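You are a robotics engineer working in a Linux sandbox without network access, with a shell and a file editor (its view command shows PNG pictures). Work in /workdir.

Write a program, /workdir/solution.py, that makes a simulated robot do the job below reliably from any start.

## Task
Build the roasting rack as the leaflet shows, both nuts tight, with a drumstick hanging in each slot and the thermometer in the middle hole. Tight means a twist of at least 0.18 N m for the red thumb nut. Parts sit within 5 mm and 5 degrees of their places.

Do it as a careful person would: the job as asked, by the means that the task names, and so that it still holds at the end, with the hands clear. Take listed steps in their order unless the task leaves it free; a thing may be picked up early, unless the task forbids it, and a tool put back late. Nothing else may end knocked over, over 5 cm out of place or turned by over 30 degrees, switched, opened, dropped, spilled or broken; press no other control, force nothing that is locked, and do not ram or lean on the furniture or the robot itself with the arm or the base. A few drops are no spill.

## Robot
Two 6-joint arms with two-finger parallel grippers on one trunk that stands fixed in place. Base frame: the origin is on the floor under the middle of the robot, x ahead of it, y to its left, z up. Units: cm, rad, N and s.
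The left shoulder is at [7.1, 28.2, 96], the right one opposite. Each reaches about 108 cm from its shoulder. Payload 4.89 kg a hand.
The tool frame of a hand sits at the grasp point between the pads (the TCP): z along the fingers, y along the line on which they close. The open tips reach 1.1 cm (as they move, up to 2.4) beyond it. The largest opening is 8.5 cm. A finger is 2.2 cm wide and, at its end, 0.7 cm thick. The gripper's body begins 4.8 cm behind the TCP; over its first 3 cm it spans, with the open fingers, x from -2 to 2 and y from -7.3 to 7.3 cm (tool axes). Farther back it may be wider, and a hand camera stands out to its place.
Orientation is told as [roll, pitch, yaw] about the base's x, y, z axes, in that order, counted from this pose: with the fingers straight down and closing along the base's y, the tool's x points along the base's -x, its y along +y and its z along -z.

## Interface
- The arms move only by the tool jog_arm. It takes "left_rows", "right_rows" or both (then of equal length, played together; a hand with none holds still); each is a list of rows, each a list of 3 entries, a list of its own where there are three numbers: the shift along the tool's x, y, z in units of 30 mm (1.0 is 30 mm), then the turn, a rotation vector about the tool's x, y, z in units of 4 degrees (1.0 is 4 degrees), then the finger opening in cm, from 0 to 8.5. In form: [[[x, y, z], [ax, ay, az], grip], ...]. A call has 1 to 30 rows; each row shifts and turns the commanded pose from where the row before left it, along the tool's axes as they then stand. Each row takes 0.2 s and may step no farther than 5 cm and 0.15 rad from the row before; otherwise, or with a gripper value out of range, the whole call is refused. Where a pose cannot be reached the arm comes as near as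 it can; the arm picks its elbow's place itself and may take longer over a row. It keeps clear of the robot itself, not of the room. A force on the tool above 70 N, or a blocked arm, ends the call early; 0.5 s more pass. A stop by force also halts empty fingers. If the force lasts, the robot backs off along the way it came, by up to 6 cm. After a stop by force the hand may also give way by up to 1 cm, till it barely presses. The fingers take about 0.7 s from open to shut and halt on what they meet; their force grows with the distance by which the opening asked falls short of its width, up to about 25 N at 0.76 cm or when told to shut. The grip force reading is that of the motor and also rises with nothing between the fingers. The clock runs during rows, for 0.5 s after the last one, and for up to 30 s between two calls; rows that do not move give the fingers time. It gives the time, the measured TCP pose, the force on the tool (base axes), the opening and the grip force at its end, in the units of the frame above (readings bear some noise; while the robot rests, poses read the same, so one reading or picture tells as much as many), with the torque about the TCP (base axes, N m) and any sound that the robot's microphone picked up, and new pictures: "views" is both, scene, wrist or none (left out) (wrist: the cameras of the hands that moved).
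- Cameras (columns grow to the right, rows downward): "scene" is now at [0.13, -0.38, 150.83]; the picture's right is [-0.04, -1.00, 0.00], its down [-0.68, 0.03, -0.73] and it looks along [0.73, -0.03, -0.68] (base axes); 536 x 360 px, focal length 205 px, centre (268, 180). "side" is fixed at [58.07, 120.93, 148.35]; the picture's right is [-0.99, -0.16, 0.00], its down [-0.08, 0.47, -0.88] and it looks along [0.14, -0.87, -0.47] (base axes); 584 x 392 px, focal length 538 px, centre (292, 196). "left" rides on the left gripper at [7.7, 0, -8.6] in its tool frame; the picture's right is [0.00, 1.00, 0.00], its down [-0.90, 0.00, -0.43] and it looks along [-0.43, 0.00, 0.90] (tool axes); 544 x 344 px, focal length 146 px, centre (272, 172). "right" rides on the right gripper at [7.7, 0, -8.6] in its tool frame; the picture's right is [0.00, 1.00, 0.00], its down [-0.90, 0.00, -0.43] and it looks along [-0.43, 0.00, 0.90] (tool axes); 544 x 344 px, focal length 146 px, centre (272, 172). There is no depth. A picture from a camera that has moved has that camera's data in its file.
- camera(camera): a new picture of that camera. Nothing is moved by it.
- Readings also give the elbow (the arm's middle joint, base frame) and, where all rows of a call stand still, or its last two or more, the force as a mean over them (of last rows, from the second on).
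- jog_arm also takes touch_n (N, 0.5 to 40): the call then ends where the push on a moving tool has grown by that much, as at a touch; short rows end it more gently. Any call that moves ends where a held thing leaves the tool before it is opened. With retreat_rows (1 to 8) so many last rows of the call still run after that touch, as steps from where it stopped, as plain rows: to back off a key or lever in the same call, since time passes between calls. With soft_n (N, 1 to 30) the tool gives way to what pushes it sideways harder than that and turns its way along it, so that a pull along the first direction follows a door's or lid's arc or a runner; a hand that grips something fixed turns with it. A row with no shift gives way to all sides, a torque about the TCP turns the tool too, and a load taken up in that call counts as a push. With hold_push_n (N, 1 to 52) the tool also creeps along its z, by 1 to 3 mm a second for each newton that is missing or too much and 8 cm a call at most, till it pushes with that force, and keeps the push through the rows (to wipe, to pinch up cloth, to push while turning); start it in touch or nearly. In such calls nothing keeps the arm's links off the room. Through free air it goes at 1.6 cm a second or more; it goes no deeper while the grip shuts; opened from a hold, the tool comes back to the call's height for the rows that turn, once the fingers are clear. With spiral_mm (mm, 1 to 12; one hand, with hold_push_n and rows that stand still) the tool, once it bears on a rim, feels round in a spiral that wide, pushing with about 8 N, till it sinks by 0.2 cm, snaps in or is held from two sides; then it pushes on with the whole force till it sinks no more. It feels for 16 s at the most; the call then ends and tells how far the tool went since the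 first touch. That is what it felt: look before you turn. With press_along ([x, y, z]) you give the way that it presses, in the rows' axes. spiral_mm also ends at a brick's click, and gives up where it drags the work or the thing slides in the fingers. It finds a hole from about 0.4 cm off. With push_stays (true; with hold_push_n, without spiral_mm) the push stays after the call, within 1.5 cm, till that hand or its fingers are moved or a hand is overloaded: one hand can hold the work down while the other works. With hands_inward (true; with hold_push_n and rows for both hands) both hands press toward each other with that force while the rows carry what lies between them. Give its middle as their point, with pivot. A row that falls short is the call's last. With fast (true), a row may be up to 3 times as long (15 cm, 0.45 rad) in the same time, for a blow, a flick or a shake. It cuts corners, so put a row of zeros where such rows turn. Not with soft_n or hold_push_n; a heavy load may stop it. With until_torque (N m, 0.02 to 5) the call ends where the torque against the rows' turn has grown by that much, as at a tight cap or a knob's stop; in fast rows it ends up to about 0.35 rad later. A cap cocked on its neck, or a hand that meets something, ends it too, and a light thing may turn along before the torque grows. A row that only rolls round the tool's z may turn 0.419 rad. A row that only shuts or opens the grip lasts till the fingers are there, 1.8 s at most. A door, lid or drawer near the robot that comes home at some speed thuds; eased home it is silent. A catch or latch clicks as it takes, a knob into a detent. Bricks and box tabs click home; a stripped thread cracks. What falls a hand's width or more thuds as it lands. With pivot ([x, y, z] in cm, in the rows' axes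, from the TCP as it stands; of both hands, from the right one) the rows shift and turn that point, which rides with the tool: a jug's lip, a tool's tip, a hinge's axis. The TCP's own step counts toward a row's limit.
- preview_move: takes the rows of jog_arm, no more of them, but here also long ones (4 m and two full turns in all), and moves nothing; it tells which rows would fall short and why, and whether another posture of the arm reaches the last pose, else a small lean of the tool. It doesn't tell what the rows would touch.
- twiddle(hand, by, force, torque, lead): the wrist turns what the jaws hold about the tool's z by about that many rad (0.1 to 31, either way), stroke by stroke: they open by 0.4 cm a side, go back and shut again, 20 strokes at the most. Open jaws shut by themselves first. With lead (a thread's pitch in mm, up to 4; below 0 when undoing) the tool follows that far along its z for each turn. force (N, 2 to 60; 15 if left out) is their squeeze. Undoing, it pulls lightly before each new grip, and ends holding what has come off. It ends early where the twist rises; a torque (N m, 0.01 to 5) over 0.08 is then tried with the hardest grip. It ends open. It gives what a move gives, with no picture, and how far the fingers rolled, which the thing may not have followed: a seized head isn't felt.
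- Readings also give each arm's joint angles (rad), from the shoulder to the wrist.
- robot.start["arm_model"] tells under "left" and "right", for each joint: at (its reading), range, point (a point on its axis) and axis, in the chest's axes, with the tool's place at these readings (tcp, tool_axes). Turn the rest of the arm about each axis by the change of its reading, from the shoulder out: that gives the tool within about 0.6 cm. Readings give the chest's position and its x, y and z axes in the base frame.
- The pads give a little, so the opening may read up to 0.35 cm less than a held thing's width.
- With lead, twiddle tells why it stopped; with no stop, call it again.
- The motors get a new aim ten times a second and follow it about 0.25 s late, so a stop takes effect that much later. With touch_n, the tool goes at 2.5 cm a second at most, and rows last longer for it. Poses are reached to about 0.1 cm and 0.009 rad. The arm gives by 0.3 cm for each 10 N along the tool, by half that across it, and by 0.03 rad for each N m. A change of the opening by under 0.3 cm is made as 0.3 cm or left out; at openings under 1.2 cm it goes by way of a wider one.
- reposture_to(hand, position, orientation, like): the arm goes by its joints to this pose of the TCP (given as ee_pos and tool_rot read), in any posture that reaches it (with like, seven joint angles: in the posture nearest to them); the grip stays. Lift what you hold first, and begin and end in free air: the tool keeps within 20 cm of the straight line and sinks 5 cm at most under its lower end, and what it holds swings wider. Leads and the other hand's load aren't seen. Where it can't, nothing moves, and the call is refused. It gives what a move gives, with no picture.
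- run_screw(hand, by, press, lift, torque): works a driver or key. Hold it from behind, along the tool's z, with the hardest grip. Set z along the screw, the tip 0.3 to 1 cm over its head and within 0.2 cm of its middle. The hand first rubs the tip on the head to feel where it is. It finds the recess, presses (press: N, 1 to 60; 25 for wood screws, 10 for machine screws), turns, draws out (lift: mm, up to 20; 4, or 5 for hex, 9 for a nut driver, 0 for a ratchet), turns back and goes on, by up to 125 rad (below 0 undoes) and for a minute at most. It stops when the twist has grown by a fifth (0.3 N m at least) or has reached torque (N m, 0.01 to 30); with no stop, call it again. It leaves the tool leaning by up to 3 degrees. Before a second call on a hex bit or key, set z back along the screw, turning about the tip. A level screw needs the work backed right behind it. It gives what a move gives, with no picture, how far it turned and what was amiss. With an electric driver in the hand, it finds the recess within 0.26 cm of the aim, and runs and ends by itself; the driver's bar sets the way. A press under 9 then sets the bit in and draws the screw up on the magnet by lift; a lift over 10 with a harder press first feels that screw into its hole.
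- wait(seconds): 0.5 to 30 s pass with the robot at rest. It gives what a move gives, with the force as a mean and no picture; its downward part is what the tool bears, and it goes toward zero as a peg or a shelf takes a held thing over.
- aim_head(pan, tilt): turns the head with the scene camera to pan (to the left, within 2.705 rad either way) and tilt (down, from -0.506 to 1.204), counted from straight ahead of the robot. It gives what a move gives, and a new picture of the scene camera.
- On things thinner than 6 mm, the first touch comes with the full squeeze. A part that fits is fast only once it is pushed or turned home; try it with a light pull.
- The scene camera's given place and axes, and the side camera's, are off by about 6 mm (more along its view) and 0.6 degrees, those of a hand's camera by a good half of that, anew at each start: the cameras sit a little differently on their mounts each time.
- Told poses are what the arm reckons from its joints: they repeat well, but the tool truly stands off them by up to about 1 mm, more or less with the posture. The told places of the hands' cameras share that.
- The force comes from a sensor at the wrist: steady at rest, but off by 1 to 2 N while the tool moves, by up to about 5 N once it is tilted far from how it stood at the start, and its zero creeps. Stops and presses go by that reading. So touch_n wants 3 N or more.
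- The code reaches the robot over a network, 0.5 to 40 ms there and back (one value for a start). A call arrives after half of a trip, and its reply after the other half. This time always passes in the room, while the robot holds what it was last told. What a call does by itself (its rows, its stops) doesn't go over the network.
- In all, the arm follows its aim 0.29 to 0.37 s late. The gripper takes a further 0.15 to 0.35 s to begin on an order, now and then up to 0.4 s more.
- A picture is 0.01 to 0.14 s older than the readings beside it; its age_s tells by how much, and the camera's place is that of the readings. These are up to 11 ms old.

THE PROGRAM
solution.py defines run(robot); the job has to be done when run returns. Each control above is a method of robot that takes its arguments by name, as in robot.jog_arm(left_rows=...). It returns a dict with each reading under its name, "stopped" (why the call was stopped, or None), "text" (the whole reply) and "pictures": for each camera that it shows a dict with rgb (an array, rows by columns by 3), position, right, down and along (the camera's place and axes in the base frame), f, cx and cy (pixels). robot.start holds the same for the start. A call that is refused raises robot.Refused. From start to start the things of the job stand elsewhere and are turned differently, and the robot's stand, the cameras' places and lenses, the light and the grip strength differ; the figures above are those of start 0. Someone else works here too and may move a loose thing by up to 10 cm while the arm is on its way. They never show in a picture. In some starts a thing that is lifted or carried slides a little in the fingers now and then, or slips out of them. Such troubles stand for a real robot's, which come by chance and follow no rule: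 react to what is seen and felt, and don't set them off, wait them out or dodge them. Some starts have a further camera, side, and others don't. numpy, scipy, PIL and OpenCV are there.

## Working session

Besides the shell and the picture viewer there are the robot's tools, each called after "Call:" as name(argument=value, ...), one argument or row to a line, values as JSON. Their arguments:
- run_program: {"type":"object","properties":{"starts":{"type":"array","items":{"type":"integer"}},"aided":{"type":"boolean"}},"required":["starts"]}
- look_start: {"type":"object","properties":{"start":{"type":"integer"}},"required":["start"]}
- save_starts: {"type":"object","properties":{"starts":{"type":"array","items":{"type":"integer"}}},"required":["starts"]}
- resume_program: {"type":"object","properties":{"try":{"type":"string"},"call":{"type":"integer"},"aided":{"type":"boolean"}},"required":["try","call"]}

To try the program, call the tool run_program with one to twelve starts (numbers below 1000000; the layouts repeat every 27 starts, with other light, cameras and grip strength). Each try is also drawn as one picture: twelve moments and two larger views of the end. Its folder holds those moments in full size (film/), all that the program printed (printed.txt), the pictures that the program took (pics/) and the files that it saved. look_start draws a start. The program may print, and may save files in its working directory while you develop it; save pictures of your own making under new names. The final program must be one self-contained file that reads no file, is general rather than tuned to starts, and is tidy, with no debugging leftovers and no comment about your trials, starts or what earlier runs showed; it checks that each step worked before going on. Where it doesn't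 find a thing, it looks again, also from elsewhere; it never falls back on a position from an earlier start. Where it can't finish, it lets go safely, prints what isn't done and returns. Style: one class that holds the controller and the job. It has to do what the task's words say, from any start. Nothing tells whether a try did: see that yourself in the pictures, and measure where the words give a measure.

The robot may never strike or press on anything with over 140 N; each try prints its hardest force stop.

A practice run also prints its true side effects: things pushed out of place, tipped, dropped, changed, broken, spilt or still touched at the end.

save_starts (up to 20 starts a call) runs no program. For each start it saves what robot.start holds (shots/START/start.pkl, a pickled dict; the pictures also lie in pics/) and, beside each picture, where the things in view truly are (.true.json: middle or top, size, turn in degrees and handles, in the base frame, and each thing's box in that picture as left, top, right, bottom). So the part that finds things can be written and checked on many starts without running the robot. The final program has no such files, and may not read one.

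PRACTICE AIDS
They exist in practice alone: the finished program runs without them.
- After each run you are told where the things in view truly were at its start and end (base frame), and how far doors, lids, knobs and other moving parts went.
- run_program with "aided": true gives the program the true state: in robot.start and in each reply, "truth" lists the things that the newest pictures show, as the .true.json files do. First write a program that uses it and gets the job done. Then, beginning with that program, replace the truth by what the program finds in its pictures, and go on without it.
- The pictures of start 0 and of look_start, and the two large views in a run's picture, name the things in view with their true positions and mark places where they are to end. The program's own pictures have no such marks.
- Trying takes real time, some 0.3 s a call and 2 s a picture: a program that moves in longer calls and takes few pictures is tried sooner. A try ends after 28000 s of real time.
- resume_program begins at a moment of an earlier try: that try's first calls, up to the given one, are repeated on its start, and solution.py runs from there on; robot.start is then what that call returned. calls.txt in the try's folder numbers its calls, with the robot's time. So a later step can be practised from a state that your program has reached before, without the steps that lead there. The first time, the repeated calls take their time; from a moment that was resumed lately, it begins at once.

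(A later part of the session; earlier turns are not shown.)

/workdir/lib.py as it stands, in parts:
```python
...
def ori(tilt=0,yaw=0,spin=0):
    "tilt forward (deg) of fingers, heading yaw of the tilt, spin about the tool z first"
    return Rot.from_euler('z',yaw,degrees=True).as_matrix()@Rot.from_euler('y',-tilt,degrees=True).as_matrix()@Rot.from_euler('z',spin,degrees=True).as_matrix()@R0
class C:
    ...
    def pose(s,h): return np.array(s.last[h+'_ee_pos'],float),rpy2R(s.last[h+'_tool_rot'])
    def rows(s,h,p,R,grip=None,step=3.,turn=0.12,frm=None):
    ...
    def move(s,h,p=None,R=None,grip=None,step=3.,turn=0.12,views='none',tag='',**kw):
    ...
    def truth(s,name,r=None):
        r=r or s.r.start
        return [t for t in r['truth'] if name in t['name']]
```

View /workdir/v/a.png

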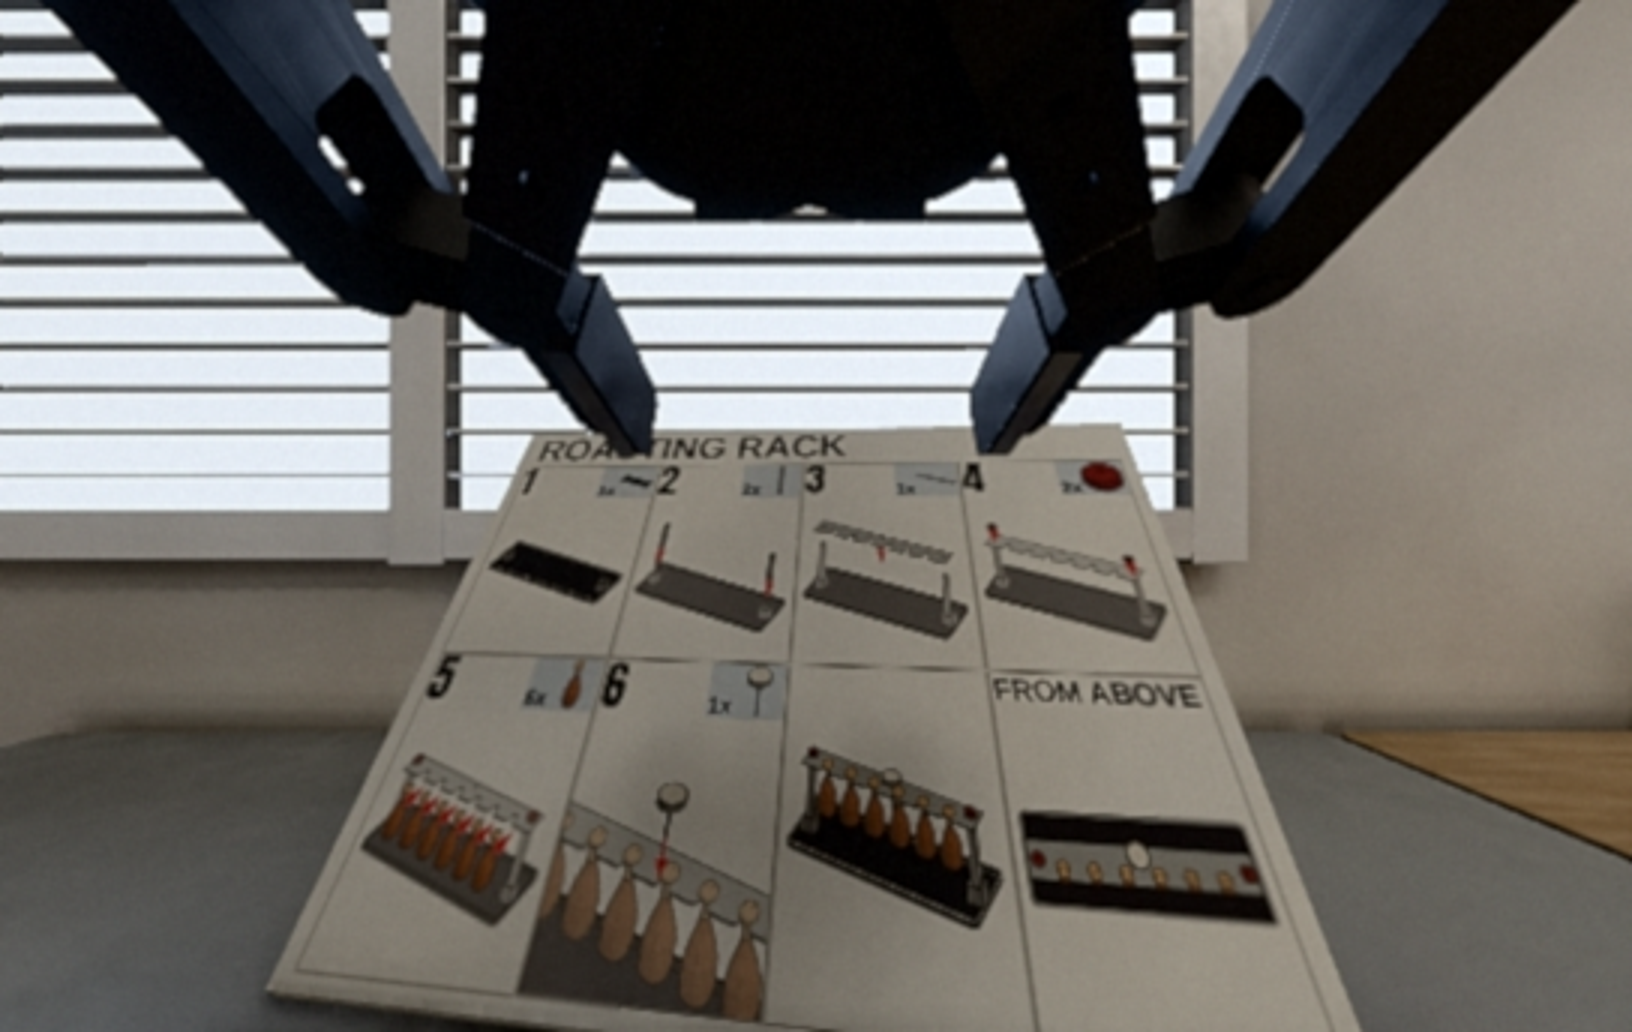

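View /workdir/v/b.png

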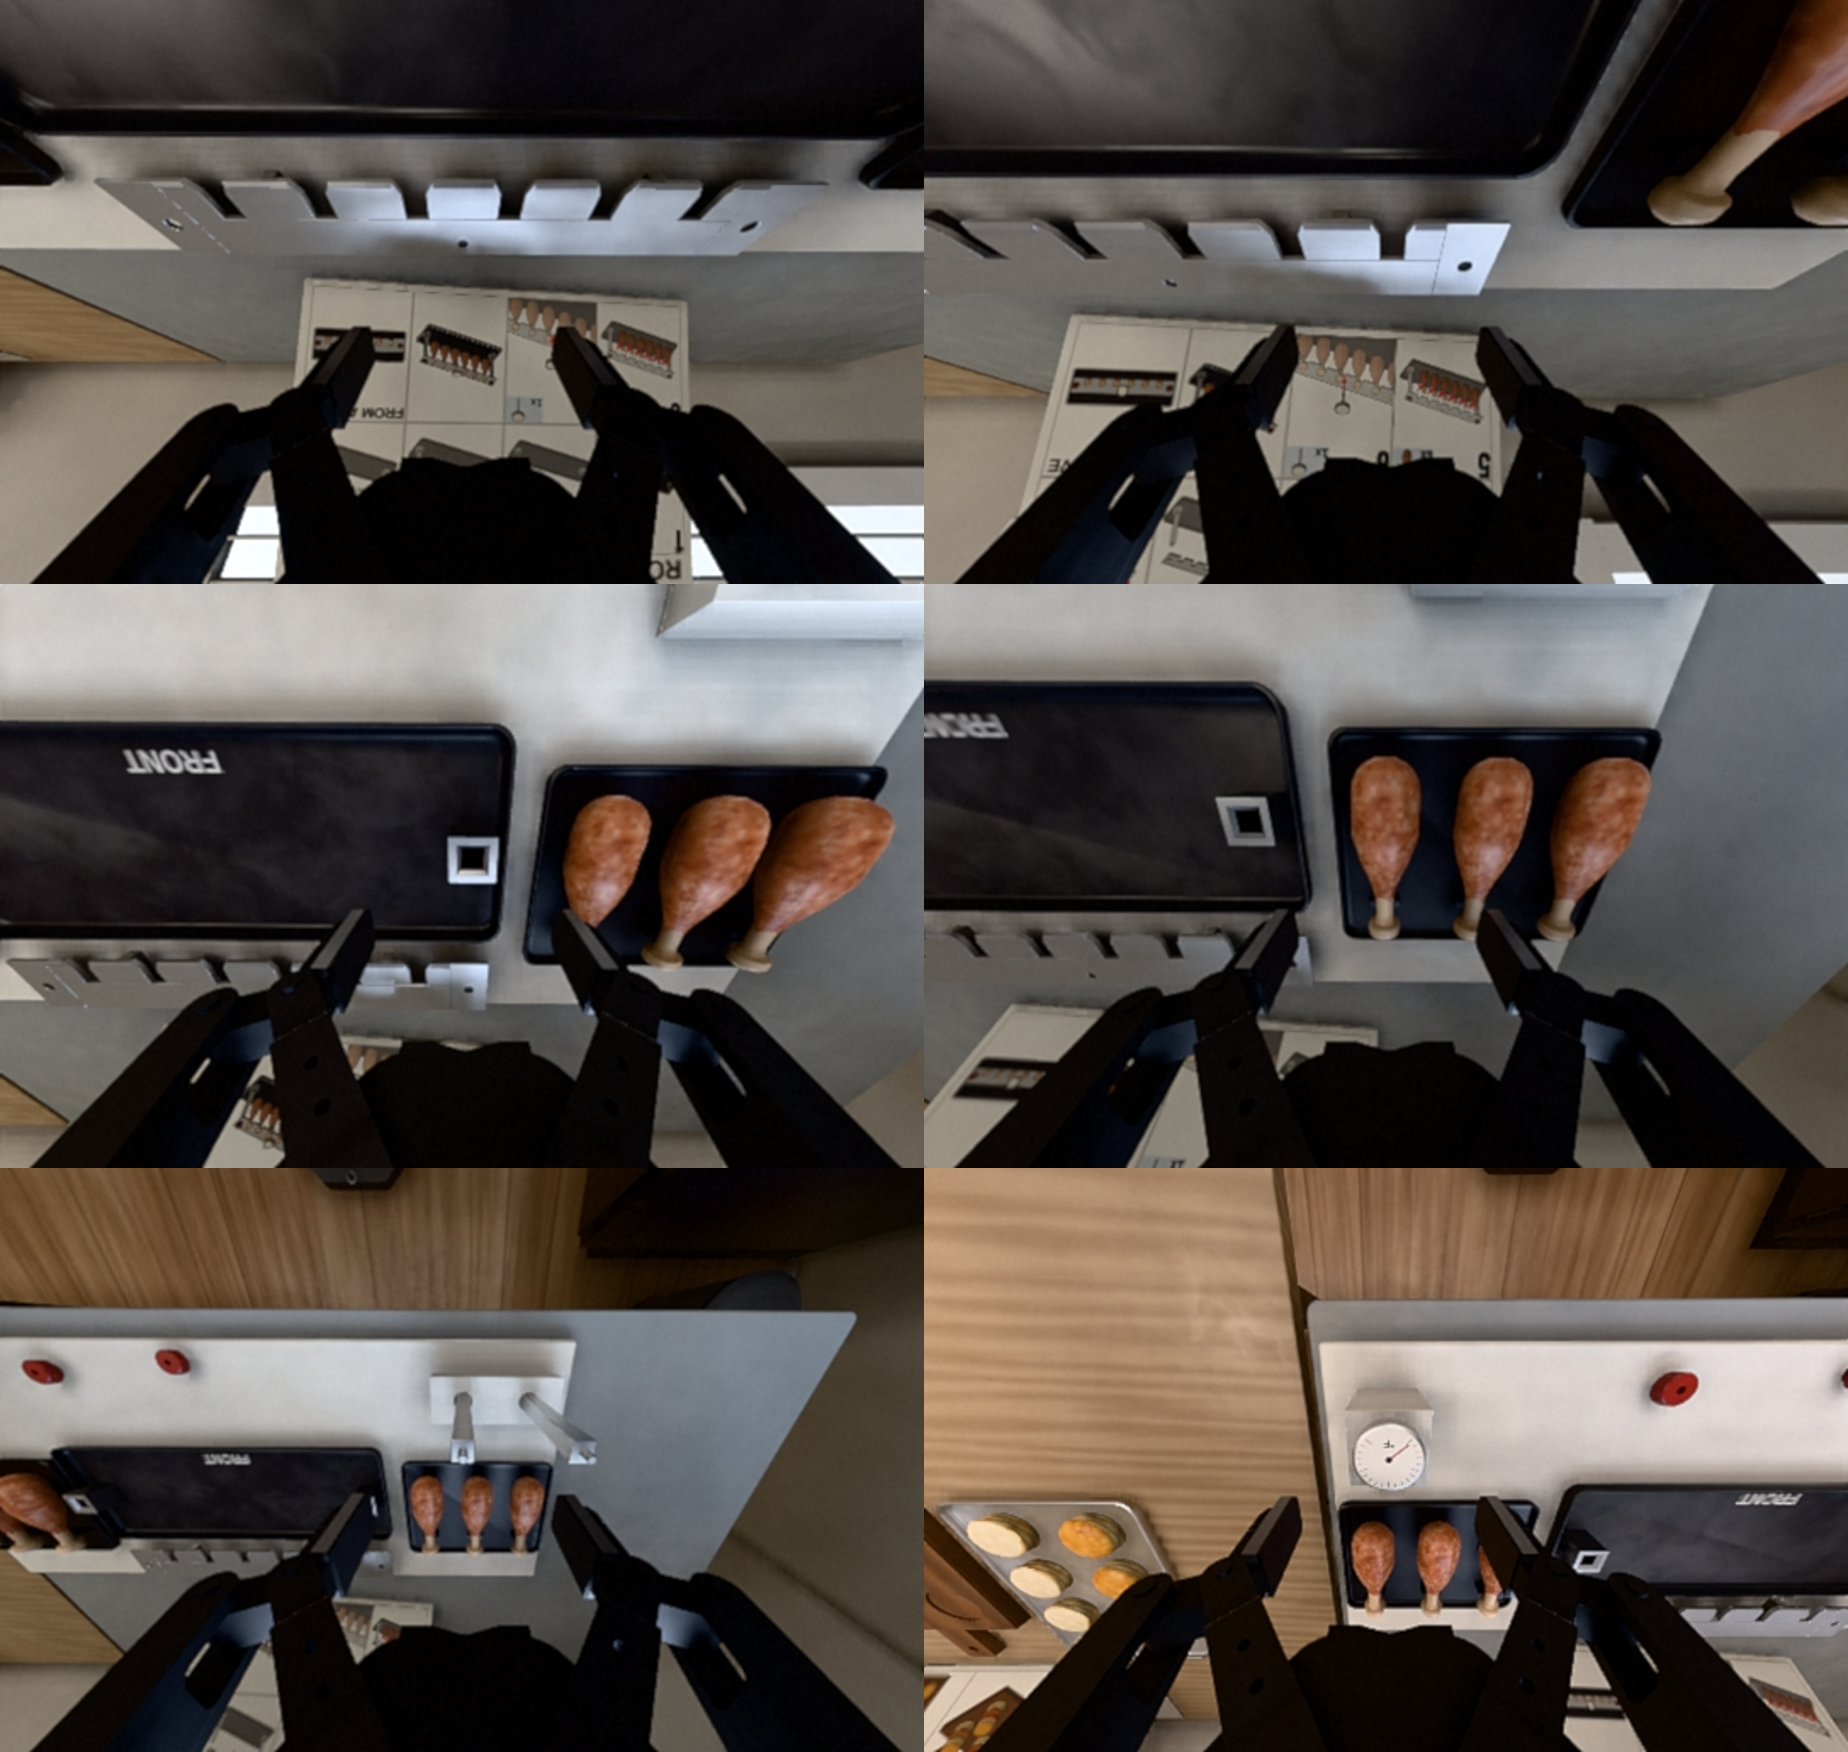

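```bash
cd /workdir; cat > tools/vis.py <<'E'
import json,numpy as np,cv2
from PIL import Image
def load(path):
    path=path.replace('.png','')
    d=json.load(open(path+'.json')); d={k:np.array(v) if isinstance(v,list) else v for k,v in d.items()}
    d['rgb']=np.array(Image.open(path+'.png').convert('RGB')); return d
def proj(c,P):
    d=np.asarray(P,float)-c['position']; w=d@c['along']
    return np.stack([c['cx']+c['f']*(d@c['right'])/w,c['cy']+c['f']*(d@c['down'])/w],-1)
def ray(c,uv):
    uv=np.asarray(uv,float)
    return c['along']+((uv[...,:1]-c['cx'])*c['right']+(uv[...,1:]-c['cy'])*c['down'])/c['f']
def hit(c,uv,z):
    r=ray(c,uv); return c['position']+r*((z-c['position'][2])/r[...,2:])
def plane(c,o,a,b,ar,br,s,grid=1):
    "picture of plane o+a*u+b*v ; columns along a, rows along b"
    u=np.arange(ar[0],ar[1],(1 if ar[1]>ar[0] else -1)/s);v=np.arange(br[0],br[1],(1 if br[1]>br[0] else -1)/s)
    P=np.array(o,float)+u[None,:,None]*np.array(a,float)+v[:,None,None]*np.array(b,float)
    uv=(proj(c,P)-0.5).astype(np.float32)
    im=cv2.remap(c['rgb'],uv[...,0],uv[...,1],cv2.INTER_CUBIC).copy()
    if grid:
        for k in np.arange(np.ceil(min(ar)/grid)*grid,max(ar),grid):
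            x=int(round(abs(k-ar[0])*s)); im[::6,min(x,im.shape[1]-1)]=(0,255,0); cv2.putText(im,'%g'%k,(x+1,10),0,.35,(255,255,0))
        for k in np.arange(np.ceil(min(br)/grid)*grid,max(br),grid):
            y=int(round(abs(k-br[0])*s)); im[min(y,im.shape[0]-1),::6]=(0,255,0); cv2.putText(im,'%g'%k,(1,y-1),0,.35,(255,255,0))
    return im
def top(c,z,xr,yr,s,grid=1):
    return plane(c,(0,0,z),(0,1,0),(1,0,0),(yr[1],yr[0]),(xr[1],xr[0]),s,grid)
def save(path,ims,cols=1):
    w=max(i.shape[1] for i in ims); rows=[]
    for k in range(0,len(ims),cols):
        r=ims[k:k+cols]; h=max(i.shape[0] for i in r)
        rows.append(np.hstack([np.pad(i,((0,h-i.shape[0]),(0,2),(0,0))) for i in r]))
    w=max(i.shape[1] for i in rows)
    Image.fromarray(np.vstack([np.pad(i,((0,2),(0,w-i.shape[1]),(0,0))) for i in rows])).save(path)
E
python3 - <<'E'
import sys; sys.path.insert(0,'/workdir/tools')
from vis import *
P='/workdir/runs/004_start0/pics/'
a=top(load(P+'005_left'),77.1,(92,101),(-21,23),38)
b=top(load(P+'006_left'),77.1,(92,101),(-1,23),70)
save('/workdir/v/a.png',[a,b])
c=top(load(P+'007_left'),79.0,(82,88),(16,22),90)
d=top(load(P+'008_left'),77.9,(79,95),(24,32),55)
save('/workdir/v/b.png',[c,d],2)
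E
```

```text
(no output)
```

View /workdir/v/a.png

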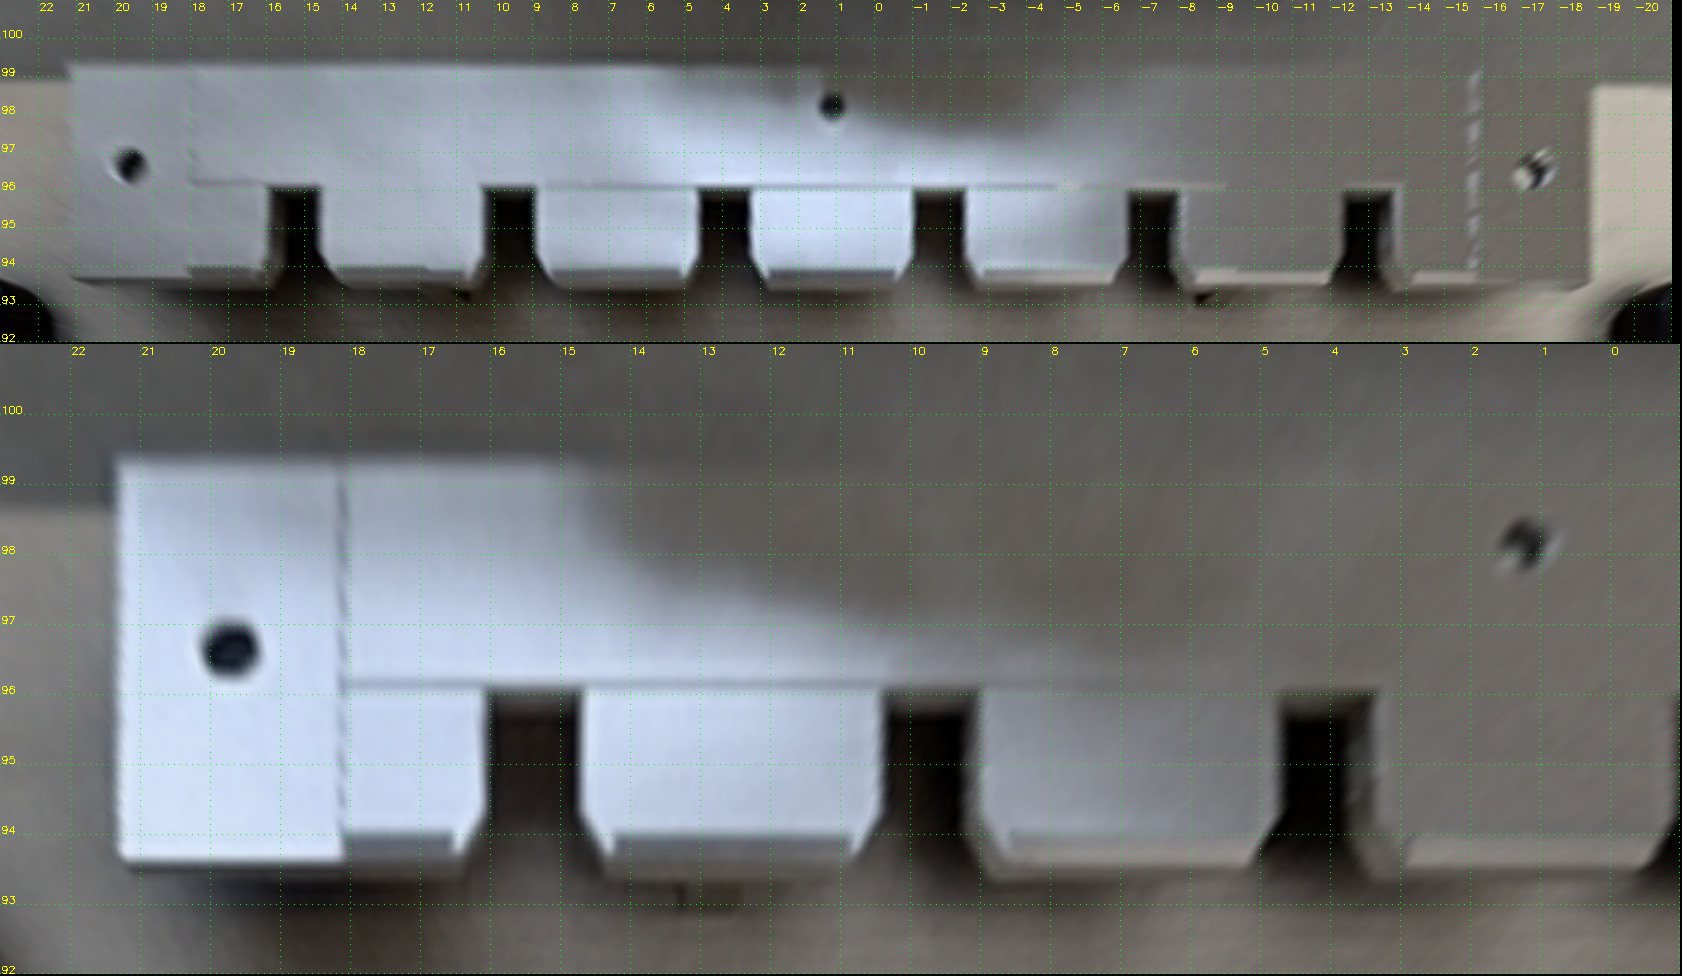

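View /workdir/v/b.png

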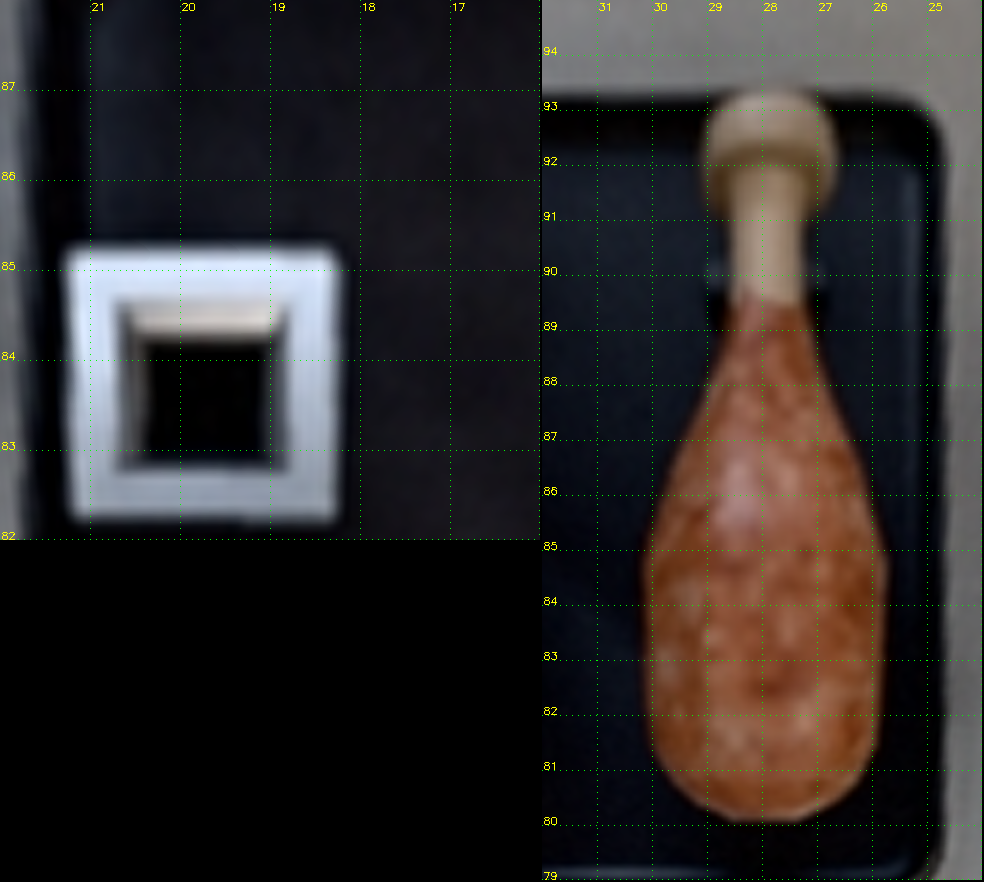

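```bash
cd /workdir; cat >> lib.py <<'E'

def reach(h,p,R):
    "returns slack of arm stretch (cm), wrist1 capsule end, q6"
    sg=1 if h=='left' else -1
    base=np.array([6.,42.*sg,96.]); W=np.array(p,float)-24.2*R[:,2]-base
    r=np.hypot(W[0],W[1]); psi=np.arctan2(W[1],W[0])+sg*np.arcsin(13.4/r)
    f=np.array([np.cos(psi),np.sin(psi),0]); n=np.array([-f[1],f[0],0])
    a=np.cross(R[:,2],n); a/=np.linalg.norm(a)
    V=W-10*a; D=np.hypot(V@f,V[2])
    return 81.7-D, base+W-11*a, np.arctan2(a@R[:,1],-a@R[:,0])
E
python3 - <<'E'
from lib import *
print(reach('left',[96.89,1.01,85.99],ori(30)), 81.7-np.sqrt(42.5**2+39.2**2+2*42.5*39.2*np.cos(.49)))
for X in(84.5,89.5):
  for Y in(-4,1,6,11):
    print(X,Y)
    print('  stud L,R',[round(reach(h,[X,Y+s*18.5,94.2],ori(0))[0],1) for h,s in(('left',1),('right',-1))],'tilt3',round(reach('right',[X,Y-18.5,94.2],ori(3,15))[0],1))
    print('  L->Rsock',[round(reach('left',[X,Y-18.5,88],ori(t))[0],1) for t in(15,30,45,60)],' R->holder',[round(reach('right',[X-14,Y+31.5,90],ori(t,90))[0],1) for t in(15,30,45,60)])
    print('  rail mid L',[round(reach('left',[X+10.7,Y,78.3],ori(t))[0],1) for t in(20,30,35,40,45)],'R',[round(reach('right',[X+10.7,Y,78.3],ori(t))[0],1) for t in(20,30,35,40,45)])
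    print('  rail 2h',[[round(reach(h,[X+10.7,Y+s*11.2,78.3],ori(t))[0],1) for t in(20,25,30,35)] for h,s in(('left',1),('right',-1))])
    print('  drum',[[round(reach(h,[X+.2,Y+s*26.8,79],ori(t))[0],1) for t in(-5,-10,-15)] for h,s in(('left',1),('right',-1))])
E
cat > solution.py <<'E'
import sys,os
sys.path.insert(0,'/workdir')
from lib import *
def tr(r,n): print('   TRUE',[(t['centre'],t['yaw'],t['tilt']) for t in r['truth'] if n in t['name']])
def run(robot):
    c=C(robot)
    rail=c.truth('rail')[0]['centre']; X,Y=rail[0]-12.5,rail[1]
    h='left'
    for k,(py,sy,t) in enumerate(((31.5,-18.5,45),(38.5,18.5,20))):
        R=ori(t); P=np.array([X-14,Y+py,88.5]); S=np.array([X,Y+sy,88.5])
        c.move(h,P-8*R[:,2]+[0,0,6],R,grip=3.5)
        c.move(h,P-6*R[:,2],R,views='wrist')
        c.move(h,P,R,step=1.5)
        c.move(h,P,R,grip=0)
        r=c.move(h,P+[0,0,7],R,step=1,views='wrist'); tr(r,'post')
        c.move(h,[X-14,Y+22,95.5],R)
        r=c.move(h,S+[0,0,7],R,views='wrist'); tr(r,'post')
        r=c.move(h,S+[0,0,3.8],R,views='wrist'); tr(r,'post')
        r=c.move(h,S+[0,0,-1.5],R,step=.3,touch_n=6,views='both'); tr(r,'post'); tr(r,'pan'); print(r['text'][-300:])
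        for i in range(4):
            r=c.move(h,c.cmd[h][0]+[0,0,-.25],R,step=.3); print([l for l in r['text'].split('\n') if 'sound' in l or 'click' in l])
        r=c.move(h,c.pose(h)[0],R,views='wrist'); tr(r,'post')
        r=c.move(h,None,R,grip=3.5)
        r=c.move(h,c.cmd[h][0]-7*R[:,2],R,views='wrist'); tr(r,'post')
        c.move(h,c.cmd[h][0]+[0,0,8],R)
    print(list(r))
E
```

```text
(np.float64(2.4379245909672704), array([ 75.65287614,   4.12190564, 101.67249385]), np.float64(-0.2868168137173464)) 2.43573891791506
84.5 -4
  stud L,R [np.float64(6.2), np.float64(8.4)] tilt3 9.8
  L->Rsock [np.float64(-5.5), np.float64(-1.3), np.float64(1.5), np.float64(2.2)]  R->holder [np.float64(0.7), np.float64(5.0), np.float64(8.3), np.float64(9.9)]
  rail mid L [np.float64(-1.0), np.float64(1.7), np.float64(2.8), np.float64(3.6), np.float64(4.3)] R [np.float64(2.7), np.float64(5.5), np.float64(6.6), np.float64(7.5), np.float64(8.2)]
  rail 2h [[np.float64(4.0), np.float64(5.6), np.float64(6.9), np.float64(8.0)], [np.float64(6.9), np.float64(8.5), np.float64(9.9), np.float64(11.0)]]
  drum [[np.float64(9.3), np.float64(7.0), np.float64(4.8)], [np.float64(10.7), np.float64(8.5), np.float64(6.2)]]
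84.5 1
  stud L,R [np.float64(7.7), np.float64(7.1)] tilt3 8.5
  L->Rsock [np.float64(-2.2), np.float64(2.1), np.float64(5.0), np.float64(5.8)]  R->holder [np.float64(-2.8), np.float64(1.6), np.float64(4.9), np.float64(6.5)]
  rail mid L [np.float64(1.4), np.float64(4.2), np.float64(5.3), np.float64(6.1), np.float64(6.8)] R [np.float64(0.5), np.float64(3.2), np.float64(4.3), np.float64(5.2), np.float64(5.8)]
  rail 2h [[np.float64(5.9), np.float64(7.5), np.float64(8.8), np.float64(10.0)], [np.float64(5.2), np.float64(6.7), np.float64(8.1), np.float64(9.2)]]
  drum [[np.float64(10.3), np.float64(8.0), np.float64(5.7)], [np.float64(9.9), np.float64(7.7), np.float64(5.4)]]
84.5 6
  stud L,R [np.float64(8.9), np.float64(5.5)] tilt3 6.9
  L->Rsock [np.float64(0.9), np.float64(5.3), np.float64(8.3), np.float64(9.2)]  R->holder [np.float64(-6.5), np.float64(-2.0), np.float64(1.4), np.float64(2.9)]
  rail mid L [np.float64(3.6), np.float64(6.4), np.float64(7.5), np.float64(8.4), np.float64(9.1)] R [np.float64(-2.0), np.float64(0.7), np.float64(1.8), np.float64(2.6), np.float64(3.2)]
  rail 2h [[np.float64(7.5), np.float64(9.1), np.float64(10.5), np.float64(11.7)], [np.float64(3.2), np.float64(4.7), np.float64(6.1), np.float64(7.2)]]
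  drum [[np.float64(11.0), np.float64(8.7), np.float64(6.4)], [np.float64(8.8), np.float64(6.5), np.float64(4.3)]]
84.5 11
  stud L,R [np.float64(9.8), np.float64(3.7)] tilt3 5.1
  L->Rsock [np.float64(3.8), np.float64(8.4), np.float64(11.5), np.float64(12.4)]  R->holder [np.float64(-10.3), np.float64(-5.7), np.float64(-2.3), np.float64(-0.8)]
  rail mid L [np.float64(5.5), np.float64(8.4), np.float64(9.5), np.float64(10.5), np.float64(11.1)] R [np.float64(-4.6), np.float64(-2.0), np.float64(-1.0), np.float64(-0.2), np.float64(0.4)]
  rail 2h [[np.float64(8.9), np.float64(10.5), np.float64(11.9), np.float64(13.1)], [np.float64(1.0), np.float64(2.5), np.float64(3.8), np.float64(4.9)]]
  drum [[np.float64(11.4), np.float64(9.1), np.float64(6.8)], [np.float64(7.3), np.float64(5.2), np.float64(3.0)]]
89.5 -4
  stud L,R [np.float64(1.6), np.float64(3.7)] tilt3 5.1
  L->Rsock [np.float64(-9.2), np.float64(-5.0), np.float64(-2.2), np.float64(-1.4)]  R->holder [np.float64(-2.9), np.float64(1.2), np.float64(4.4), np.float64(6.0)]
  rail mid L [np.float64(-5.4), np.float64(-2.7), np.float64(-1.6), np.float64(-0.7), np.float64(-0.1)] R [np.float64(-1.9), np.float64(1.0), np.float64(2.1), np.float64(3.0), np.float64(3.7)]
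  rail 2h [[np.float64(-0.6), np.float64(0.9), np.float64(2.3), np.float64(3.4)], [np.float64(2.1), np.float64(3.7), np.float64(5.1), np.float64(6.2)]]
  drum [[np.float64(4.3), np.float64(2.1), np.float64(-0.1)], [np.float64(5.7), np.float64(3.5), np.float64(1.2)]]
89.5 1
  stud L,R [np.float64(3.0), np.float64(2.5)] tilt3 3.9
  L->Rsock [np.float64(-6.1), np.float64(-1.7), np.float64(1.2), np.float64(2.1)]  R->holder [np.float64(-6.3), np.float64(-2.1), np.float64(1.2), np.float64(2.7)]
  rail mid L [np.float64(-3.1), np.float64(-0.3), np.float64(0.8), np.float64(1.7), np.float64(2.3)] R [np.float64(-4.0), np.float64(-1.2), np.float64(-0.1), np.float64(0.8), np.float64(1.4)]
  rail 2h [[np.float64(1.1), np.float64(2.7), np.float64(4.1), np.float64(5.2)], [np.float64(0.5), np.float64(2.0), np.float64(3.4), np.float64(4.5)]]
  drum [[np.float64(5.3), np.float64(3.1), np.float64(0.8)], [np.float64(5.0), np.float64(2.7), np.float64(0.4)]]
89.5 6
  stud L,R [np.float64(4.1), np.float64(1.0)] tilt3 2.4
  L->Rsock [np.float64(-3.2), np.float64(1.4), np.float64(4.4), np.float64(5.3)]  R->holder [np.float64(-9.9), np.float64(-5.5), np.float64(-2.2), np.float64(-0.8)]
  rail mid L [np.float64(-1.1), np.float64(1.8), np.float64(2.9), np.float64(3.8), np.float64(4.5)] R [np.float64(-6.4), np.float64(-3.6), np.float64(-2.6), np.float64(-1.7), np.float64(-1.1)]
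  rail 2h [[np.float64(2.7), np.float64(4.3), np.float64(5.7), np.float64(6.8)], [np.float64(-1.4), np.float64(0.1), np.float64(1.5), np.float64(2.6)]]
  drum [[np.float64(6.0), np.float64(3.7), np.float64(1.4)], [np.float64(3.9), np.float64(1.7), np.float64(-0.6)]]
89.5 11
  stud L,R [np.float64(5.0), np.float64(-0.7)] tilt3 0.6
  L->Rsock [np.float64(-0.4), np.float64(4.3), np.float64(7.4), np.float64(8.4)]  R->holder [np.float64(-13.5), np.float64(-9.1), np.float64(-5.8), np.float64(-4.4)]
  rail mid L [np.float64(0.7), np.float64(3.7), np.float64(4.8), np.float64(5.8), np.float64(6.5)] R [np.float64(-8.9), np.float64(-6.2), np.float64(-5.2), np.float64(-4.4), np.float64(-3.7)]
  rail 2h [[np.float64(3.9), np.float64(5.5), np.float64(7.0), np.float64(8.2)], [np.float64(-3.5), np.float64(-2.0), np.float64(-0.7), np.float64(0.4)]]
  drum [[np.float64(6.4), np.float64(4.1), np.float64(1.8)], [np.float64(2.5), np.float64(0.4), np.float64(-1.9)]]
```

Call:
run_program(
  starts=[0],
  aided=true,
)

```text
start 0: the program ran to its end; ended at 56 s after 34 calls; force stops 1, the hardest at 93 N; side effects: none; picture: runs/005_start0/film.png
truly, at the start (base frame, cm): rack post middle [70.5, 39.5, 84.6], turned -90.0 degrees; rack post middle [70.5, 32.5, 84.6], turned -90.0 degrees; slotted rail middle [97.0, 1.0, 77.0], turned -90.0 degrees; spiced drumstick middle [87.0, 41.0, 77.9], turned -90.0 degrees; spiced drumstick middle [87.0, 34.4, 77.9], turned -90.0 degrees; spiced drumstick middle [87.0, 27.8, 77.9], turned -90.0 degrees; spiced drumstick middle [87.0, -25.8, 77.9], turned -90.0 degrees; spiced drumstick middle [87.0, -32.4, 77.9], turned -90.0 degrees; spiced drumstick middle [87.0, -39.0, 77.9], turned -90.0 degrees; oven thermometer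 middle [70.5, -37.5, 80.1], turned -90.0 degrees; red thumb nut middle [66.9, 0.5, 76.2], turned -21.0 degrees; red thumb nut middle [68.0, -14.7, 76.2], turned -77.0 degrees; ribbed meat tray middle [87.0, 34.4, 76.3], turned -90.0 degrees
truly, at the end (base frame, cm): rack post middle [70.2, 41.4, 84.6], turned -99.0 degrees; rack post middle [83.7, -15.8, 84.6], turned -90.0 degrees; slotted rail middle [96.6, 2.8, 77.0], turned -90.0 degrees; spiced drumstick middle [86.7, 42.8, 77.9], turned -90.0 degrees; spiced drumstick middle [86.7, 36.2, 77.9], turned -90.0 degrees; spiced drumstick middle [86.7, 29.6, 77.9], turned -90.0 degrees; spiced drumstick middle [86.4, -24.0, 77.9], turned -90.0 degrees; spiced drumstick middle [86.4, -30.6, 77.9], turned -90.0 degrees; spiced drumstick middle [86.3, -37.2, 77.9], turned -90.0 degrees; oven thermometer middle [69.9, -35.6, 80.1], turned -90.0 degrees; red thumb nut middle [66.4, 2.4, 76.2], turned -22.0 degrees; red thumb nut middle [67.5, -12.8, 76.2], turned -77.0 degrees; drip pan middle [84.1, 2.8, 77.2], turned -90.0 degrees; ribbed meat tray middle [86.7, 36.2, 76.3], turned -90.0 degrees; white prep board middle [82.5, 2.9, 78.4], turned -90.0 degrees; rack leaflet middle [118.0, 5.1, 87.3], turned -96.0 degrees
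, -41.01, 138.5]
left joints allow a turn about the tool's z of: [3.142, -2.793]
chest position: [-0.02, 0.0, 96.02]
chest axes: [[1.0, 0.0, 0.0], [0.0, 1.0, 0.0], [0.0, 0.0, 1.0]]
head pan, tilt: [-0.044, 0.745]
stops so far: 1, the hardest at 93 N
 err [ 0.05 -0.05  0.01] left t 48.5 p [84.55, 19.45, 86.76] rot [-0.009, -0.348, 0.002] F [-1.3, 1.0, -0.3] T [-0.13, -0.19, -0.06] gap 3.2 8.5 q [0.126, 0.771, 0.0, 1.344, 2.463, 1.606, 0.12] stop None
[]
 err [ 0.04 -0.07  0.06] left t 49.3 p [84.54, 19.43, 86.56] rot [-0.009, -0.348, 0.002] F [-1.2, 0.3, -0.5] T [-0.05, -0.18, -0.05] gap 3.2 8.6 q [0.126, 0.775, 0.0, 1.346, 2.466, 1.606, 0.12] stop None
[]
 err [ 0.06 -0.07 -0.01] left t 50.2 p [84.56, 19.43, 86.24] rot [-0.009, -0.348, 0.002] F [-1.3, 0.6, -0.6] T [-0.09, -0.19, -0.05] gap 3.2 8.5 q [0.126, 0.778, 0.0, 1.347, 2.471, 1.606, 0.12] stop None
[]
 err [ 0.05 -0.06  0.03] left t 51.0 p [84.55, 19.44, 86.03] rot [-0.009, -0.348, 0.002] F [-1.3, 0.5, -0.5] T [-0.08, -0.19, -0.03] gap 3.2 8.5 q [0.126, 0.782, 0.0, 1.349, 2.475, 1.606, 0.12] stop None
[]
 err [ 0.01 -0.14  0.02] left t 51.8 p [84.56, 19.3, 86.05] rot [-0.009, -0.348, 0.002] F [-1.3, 0.8, -0.5] T [-0.11, -0.19, -0.05] gap 3.2 8.1 q [0.127, 0.782, 0.0, 1.347, 2.475, 1.607, 0.122] stop None
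   TRUE [([70.2, 41.4, 84.6], -99.0, 0), ([83.7, -15.8, 84.6], -90.0, 0)]
 err [ 0.09 -0.15  0.09] left t 53.3 p [84.64, 19.29, 86.12] rot [-0.009, -0.348, 0.002] F [-1.2, 0.7, -0.7] T [-0.1, -0.17, -0.06] gap 3.56 0.3 q [0.127, 0.782, 0.0, 1.344, 2.471, 1.607, 0.122] stop None
 err [ 0.04 -0.02  0.02] left t 54.5 p [82.2, 19.42, 92.63] rot [-0.009, -0.348, 0.002] F [-1.2, 0.8, -0.9] T [-0.1, -0.19, -0.08] gap 3.56 0.0 q [0.131, 0.656, 0.0, 1.384, 2.384, 1.607, 0.124] stop None
   TRUE [([70.2, 41.4, 84.6], -99.0, 0), ([83.7, -15.8, 84.6], -90.0, 0)]
 err [ 0.03 -0.02  0.03] left t 55.8 p [82.19, 19.42, 100.64] rot [-0.009, -0.346, 0.002] F [-0.9, 0.6, -1.2] T [-0.1, -0.17, -0.06] gap 3.56 0.0 q [0.129, 0.583, 0.0, 1.285, 2.211, 1.607, 0.124] stop None
['stopped', 'text', 'time', 'left_ee_pos', 'left_tool_rot', 'left_wrist_force', 'left_torque', 'left_finger_gap', 'left_grasp_force', 'left_joint angles', 'left_elbow', 'right_ee_pos', 'right_tool_rot', 'right_wrist_force', 'right_torque', 'right_finger_gap', 'right_grasp_force', 'right_joint angles', 'right_elbow', "left joints allow a turn about the tool's z of", 'chest position', 'chest axes', 'head pan, tilt', 'stops so far', 'truth', 'pictures']
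```

```bash
cd /workdir; grep -E "err|TRUE|sound|\['" runs/005_start0/printed.txt | sed 's/ q \[.*\] stop/ stop/' | cut -c1-260 | head -50; ls runs/005_start0/pics runs/005_start0/film | tr '\n' ' '
```

```text
 err [-0.05  0.03  0.  ] left t 2.1 p [64.79, 32.53, 100.16] rot [-0.003, -0.789, 0.004] F [-2.9, 0.8, -1.2] T [-0.09, -0.42, -0.1] gap 3.53 0.0 stop None
 err [0.   0.   0.02] left t 3.3 p [66.26, 32.5, 92.76] rot [-0.002, -0.787, 0.002] F [-3.6, 0.9, -0.9] T [-0.1, -0.46, -0.12] gap 3.53 0.0 stop None
 err [-0.01 -0.05 -0.02] left t 4.9 p [70.49, 32.45, 88.48] rot [-0.002, -0.785, 0.002] F [-3.6, 0.8, -0.8] T [-0.09, -0.45, -0.11] gap 3.53 0.0 stop None
 err [-0.01 -0.04 -0.02] left t 6.4 p [70.49, 32.46, 88.48] rot [0.0, -0.785, 0.002] F [-3.4, 1.1, -0.8] T [-0.05, -0.42, -0.1] gap 1.4 24.2 stop None
 err [ 0.02 -0.03  0.04] left t 8.4 p [70.52, 32.47, 95.54] rot [-0.002, -0.785, 0.002] F [-3.5, 1.1, -2.4] T [-0.12, -0.5, -0.15] gap 1.4 24.9 stop None
   TRUE [([70.5, 39.5, 84.6], -90.0, 0), ([70.5, 32.5, 91.6], -90.0, 0)]
 err [0.04 0.02 0.03] left t 9.8 p [70.54, 23.02, 95.53] rot [-0.002, -0.785, 0.002] F [-3.7, 1.0, -2.0] T [-0.12, -0.44, -0.13] gap 1.4 24.9 stop None
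 err [ 0.   -0.04  0.1 ] left t 13.5 p [84.5, -17.54, 95.6] rot [-0.002, -0.787, 0.002] F [-4.0, 1.2, -2.0] T [-0.11, -0.51, -0.16] gap 1.4 24.6 stop None
   TRUE [([70.5, 39.5, 84.6], -90.0, 0), ([84.5, -17.5, 91.7], -90.0, 0)]
 err [0.04 0.01 0.12] left t 14.5 p [84.54, -17.49, 92.42] rot [-0.002, -0.785, 0.002] F [-3.6, 0.9, -1.3] T [-0.09, -0.39, -0.11] gap 1.4 24.8 stop None
   TRUE [([70.5, 39.5, 84.6], -90.0, 0), ([84.5, -17.5, 88.5], -90.0, 0)]
 err [-0.05 -0.04  4.26] left t 16.4 p [84.45, -17.54, 91.26] rot [-0.004, -0.78, 0.003] F [-3.3, 0.5, -2.1] T [-0.17, -0.44, -0.14] gap 1.4 24.2 stop stopped in row 7 (left hand): the force on the tool changed by as much as was asked; the commanded pose now l
   TRUE [([70.5, 39.5, 84.6], -90.0, 0), ([84.4, -17.6, 87.4], -90.0, 1)]
   TRUE [([84.5, 1.0, 77.2], -90.0, 0)]
 err [0.03 0.   0.1 ] left t 17.6 p [84.48, -17.54, 91.11] rot [-0.003, -0.784, 0.002] F [-6.0, 0.0, -1.3] T [-0.18, -0.14, -0.11] gap 1.4 24.9 stop None
 err [ 0.05 -0.01  0.04] left t 18.4 p [84.5, -17.55, 90.8] rot [0.0, -0.789, 0.002] F [-4.0, 0.5, -1.4] T [-0.19, -0.32, -0.16] gap 1.4 25.1 stop None
 err [0.07 0.   0.06] left t 19.3 p [84.52, -17.54, 90.57] rot [0.0, -0.79, 0.0] F [-3.7, 0.4, -1.6] T [-0.13, -0.36, -0.12] gap 1.4 24.3 stop None
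 err [ 0.08 -0.03  0.08] left t 20.1 p [84.53, -17.57, 90.34] rot [0.0, -0.79, 0.0] F [-3.6, 0.7, -1.7] T [-0.13, -0.39, -0.12] gap 1.4 25.1 stop None
 err [ 0.05 -0.01 -0.02] left t 20.9 p [84.58, -17.58, 90.32] rot [0.002, -0.787, 0.0] F [-4.8, 0.7, -1.6] T [-0.12, -0.29, -0.1] gap 1.4 24.6 stop None
   TRUE [([70.5, 39.5, 84.6], -90.0, 0), ([84.5, -17.6, 86.5], -90.0, 2)]
 err [0.09 0.   0.04] left t 22.4 p [84.62, -17.57, 90.38] rot [0.0, -0.796, 0.0] F [-3.4, 1.1, -1.0] T [-0.11, -0.44, -0.15] gap 3.47 0.1 stop None
 err [ 1.84  0.02 -1.76] left t 23.6 p [81.42, -17.55, 93.53] rot [0.0, -0.796, 0.0] F [-2.9, 1.2, -1.4] T [-0.11, -0.42, -0.15] gap 3.47 0.1 stop None
   TRUE [([70.5, 39.5, 84.6], -90.0, 0), ([84.3, -17.6, 84.6], -90.0, 0)]
 err [ 1.82  0.01 -9.45] left t 24.4 p [81.4, -17.56, 93.84] rot [0.0, -0.796, 0.0] F [-3.1, 1.1, -1.2] T [-0.11, -0.42, -0.14] gap 3.47 0.0 stop None
 err [ 1.81 -0.26 -9.17] left t 29.1 p [69.57, 39.24, 92.85] rot [-0.003, -0.361, -0.005] F [1.1, -7.2, 2.4] T [0.07, -0.22, -0.12] gap 3.73 0.0 stop None
 err [ 1.65 -0.03 -2.93] left t 30.2 p [70.1, 39.47, 91.21] rot [0.035, -0.388, -0.016] F [-5.8, -1.4, 3.0] T [0.01, -0.32, -0.04] gap 4.25 0.6 stop stopped in row 3 (left hand): the force on the tool passed its limit at 93 N (the readings are from after the s
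 err [-0.05 -0.47  1.56] left t 31.3 p [70.45, 39.03, 90.06] rot [0.026, -0.368, -0.007] F [-14.1, -13.2, 32.0] T [1.29, -0.59, 0.14] gap 6.44 5.4 stop None
 err [-0.17 -0.42  1.27] left t 36.9 p [70.33, 39.08, 89.77] rot [0.033, -0.368, -0.007] F [-14.5, -11.5, 24.9] T [1.15, -0.62, 0.25] gap 7.2 5.2 stop None
 err [ 0.12  0.01 -0.05] left t 38.9 p [70.62, 39.51, 95.45] rot [-0.009, -0.348, 0.002] F [-1.1, 0.6, -0.9] T [-0.08, -0.19, -0.07] gap 3.2 8.5 stop None
   TRUE [([70.2, 41.4, 84.6], -99.0, 0), ([83.7, -15.8, 84.6], -90.0, 0)]
 err [ 0.09 -0.05  0.12] left t 40.8 p [70.59, 22.95, 95.62] rot [-0.007, -0.348, 0.002] F [-1.4, 0.9, -0.5] T [-0.14, -0.17, -0.06] gap 3.2 8.7 stop None
 err [ 0.02 -0.1   0.1 ] left t 42.4 p [84.52, 19.4, 95.6] rot [-0.009, -0.348, 0.002] F [-1.5, 0.3, -0.4] T [-0.06, -0.19, -0.05] gap 3.2 8.6 stop None
   TRUE [([70.2, 41.4, 84.6], -99.0, 0), ([83.7, -15.8, 84.6], -90.0, 0)]
 err [ 0.06 -0.09  0.11] left t 43.4 p [84.56, 19.41, 92.41] rot [-0.009, -0.348, 0.002] F [-1.1, 0.8, -0.3] T [-0.12, -0.15, -0.05] gap 3.2 9.0 stop None
   TRUE [([70.2, 41.4, 84.6], -99.0, 0), ([83.7, -15.8, 84.6], -90.0, 0)]
 err [ 0.05 -0.07  0.07] left t 47.7 p [84.55, 19.43, 87.07] rot [-0.009, -0.348, 0.002] F [-0.8, 0.7, -0.5] T [-0.1, -0.13, -0.04] gap 3.2 8.4 stop None
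   TRUE [([70.2, 41.4, 84.6], -99.0, 0), ([83.7, -15.8, 84.6], -90.0, 0)]
   TRUE [([84.1, 2.8, 77.2], -90.0, 0)]
 err [ 0.05 -0.05  0.01] left t 48.5 p [84.55, 19.45, 86.76] rot [-0.009, -0.348, 0.002] F [-1.3, 1.0, -0.3] T [-0.13, -0.19, -0.06] gap 3.2 8.5 stop None
 err [ 0.04 -0.07  0.06] left t 49.3 p [84.54, 19.43, 86.56] rot [-0.009, -0.348, 0.002] F [-1.2, 0.3, -0.5] T [-0.05, -0.18, -0.05] gap 3.2 8.6 stop None
 err [ 0.06 -0.07 -0.01] left t 50.2 p [84.56, 19.43, 86.24] rot [-0.009, -0.348, 0.002] F [-1.3, 0.6, -0.6] T [-0.09, -0.19, -0.05] gap 3.2 8.5 stop None
 err [ 0.05 -0.06  0.03] left t 51.0 p [84.55, 19.44, 86.03] rot [-0.009, -0.348, 0.002] F [-1.3, 0.5, -0.5] T [-0.08, -0.19, -0.03] gap 3.2 8.5 stop None
 err [ 0.01 -0.14  0.02] left t 51.8 p [84.56, 19.3, 86.05] rot [-0.009, -0.348, 0.002] F [-1.3, 0.8, -0.5] T [-0.11, -0.19, -0.05] gap 3.2 8.1 stop None
   TRUE [([70.2, 41.4, 84.6], -99.0, 0), ([83.7, -15.8, 84.6], -90.0, 0)]
 err [ 0.09 -0.15  0.09] left t 53.3 p [84.64, 19.29, 86.12] rot [-0.009, -0.348, 0.002] F [-1.2, 0.7, -0.7] T [-0.1, -0.17, -0.06] gap 3.56 0.3 stop None
 err [ 0.04 -0.02  0.02] left t 54.5 p [82.2, 19.42, 92.63] rot [-0.009, -0.348, 0.002] F [-1.2, 0.8, -0.9] T [-0.1, -0.19, -0.08] gap 3.56 0.0 stop None
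   TRUE [([70.2, 41.4, 84.6], -99.0, 0), ([83.7, -15.8, 84.6], -90.0, 0)]
 err [ 0.03 -0.02  0.03] left t 55.8 p [82.19, 19.42, 100.64] rot [-0.009, -0.346, 0.002] F [-0.9, 0.6, -1.2] T [-0.1, -0.17, -0.06] gap 3.56 0.0 stop None
['stopped', 'text', 'time', 'left_ee_pos', 'left_tool_rot', 'left_wrist_force', 'left_torque', 'left_finger_gap', 'left_grasp_force', 'left_joint angles', 'left_elbow', 'right_ee_pos', 'right_tool_rot', 'right_wrist_force', 'right_torque', 'right_finger_gap', 
runs/005_start0/film: 00_0s.png 01_6s.png 02_13s.png 03_16s.png 04_22s.png 05_29s.png 06_29s.png 07_37s.png 08_42s.png 09_48s.png 10_53s.png 11_56s.png  runs/005_start0/pics: 000_left.json 000_left.png 000_right.json 000_right.png 000_scene.json 000_scene.png 000_side.json 000_side.png 002_left.json 002_left.png 006_left.json 006_left.png 008_left.json 008_left.png 010_left.json 010_left.png 011_left.json 011_left.png 011_scene.json 011_scene.png 016_left.json 016_left.png 019_left.json 019_left.png 023_left.json 023_left.png 027_left.json 027_left.png 029_left.json 029_left.png 031_left.json 031_left.png 032_left.json 032_left.png 032_scene.json 032_scene.png 037_left.json 037_left.png 040_left.json 040_left.png 
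```

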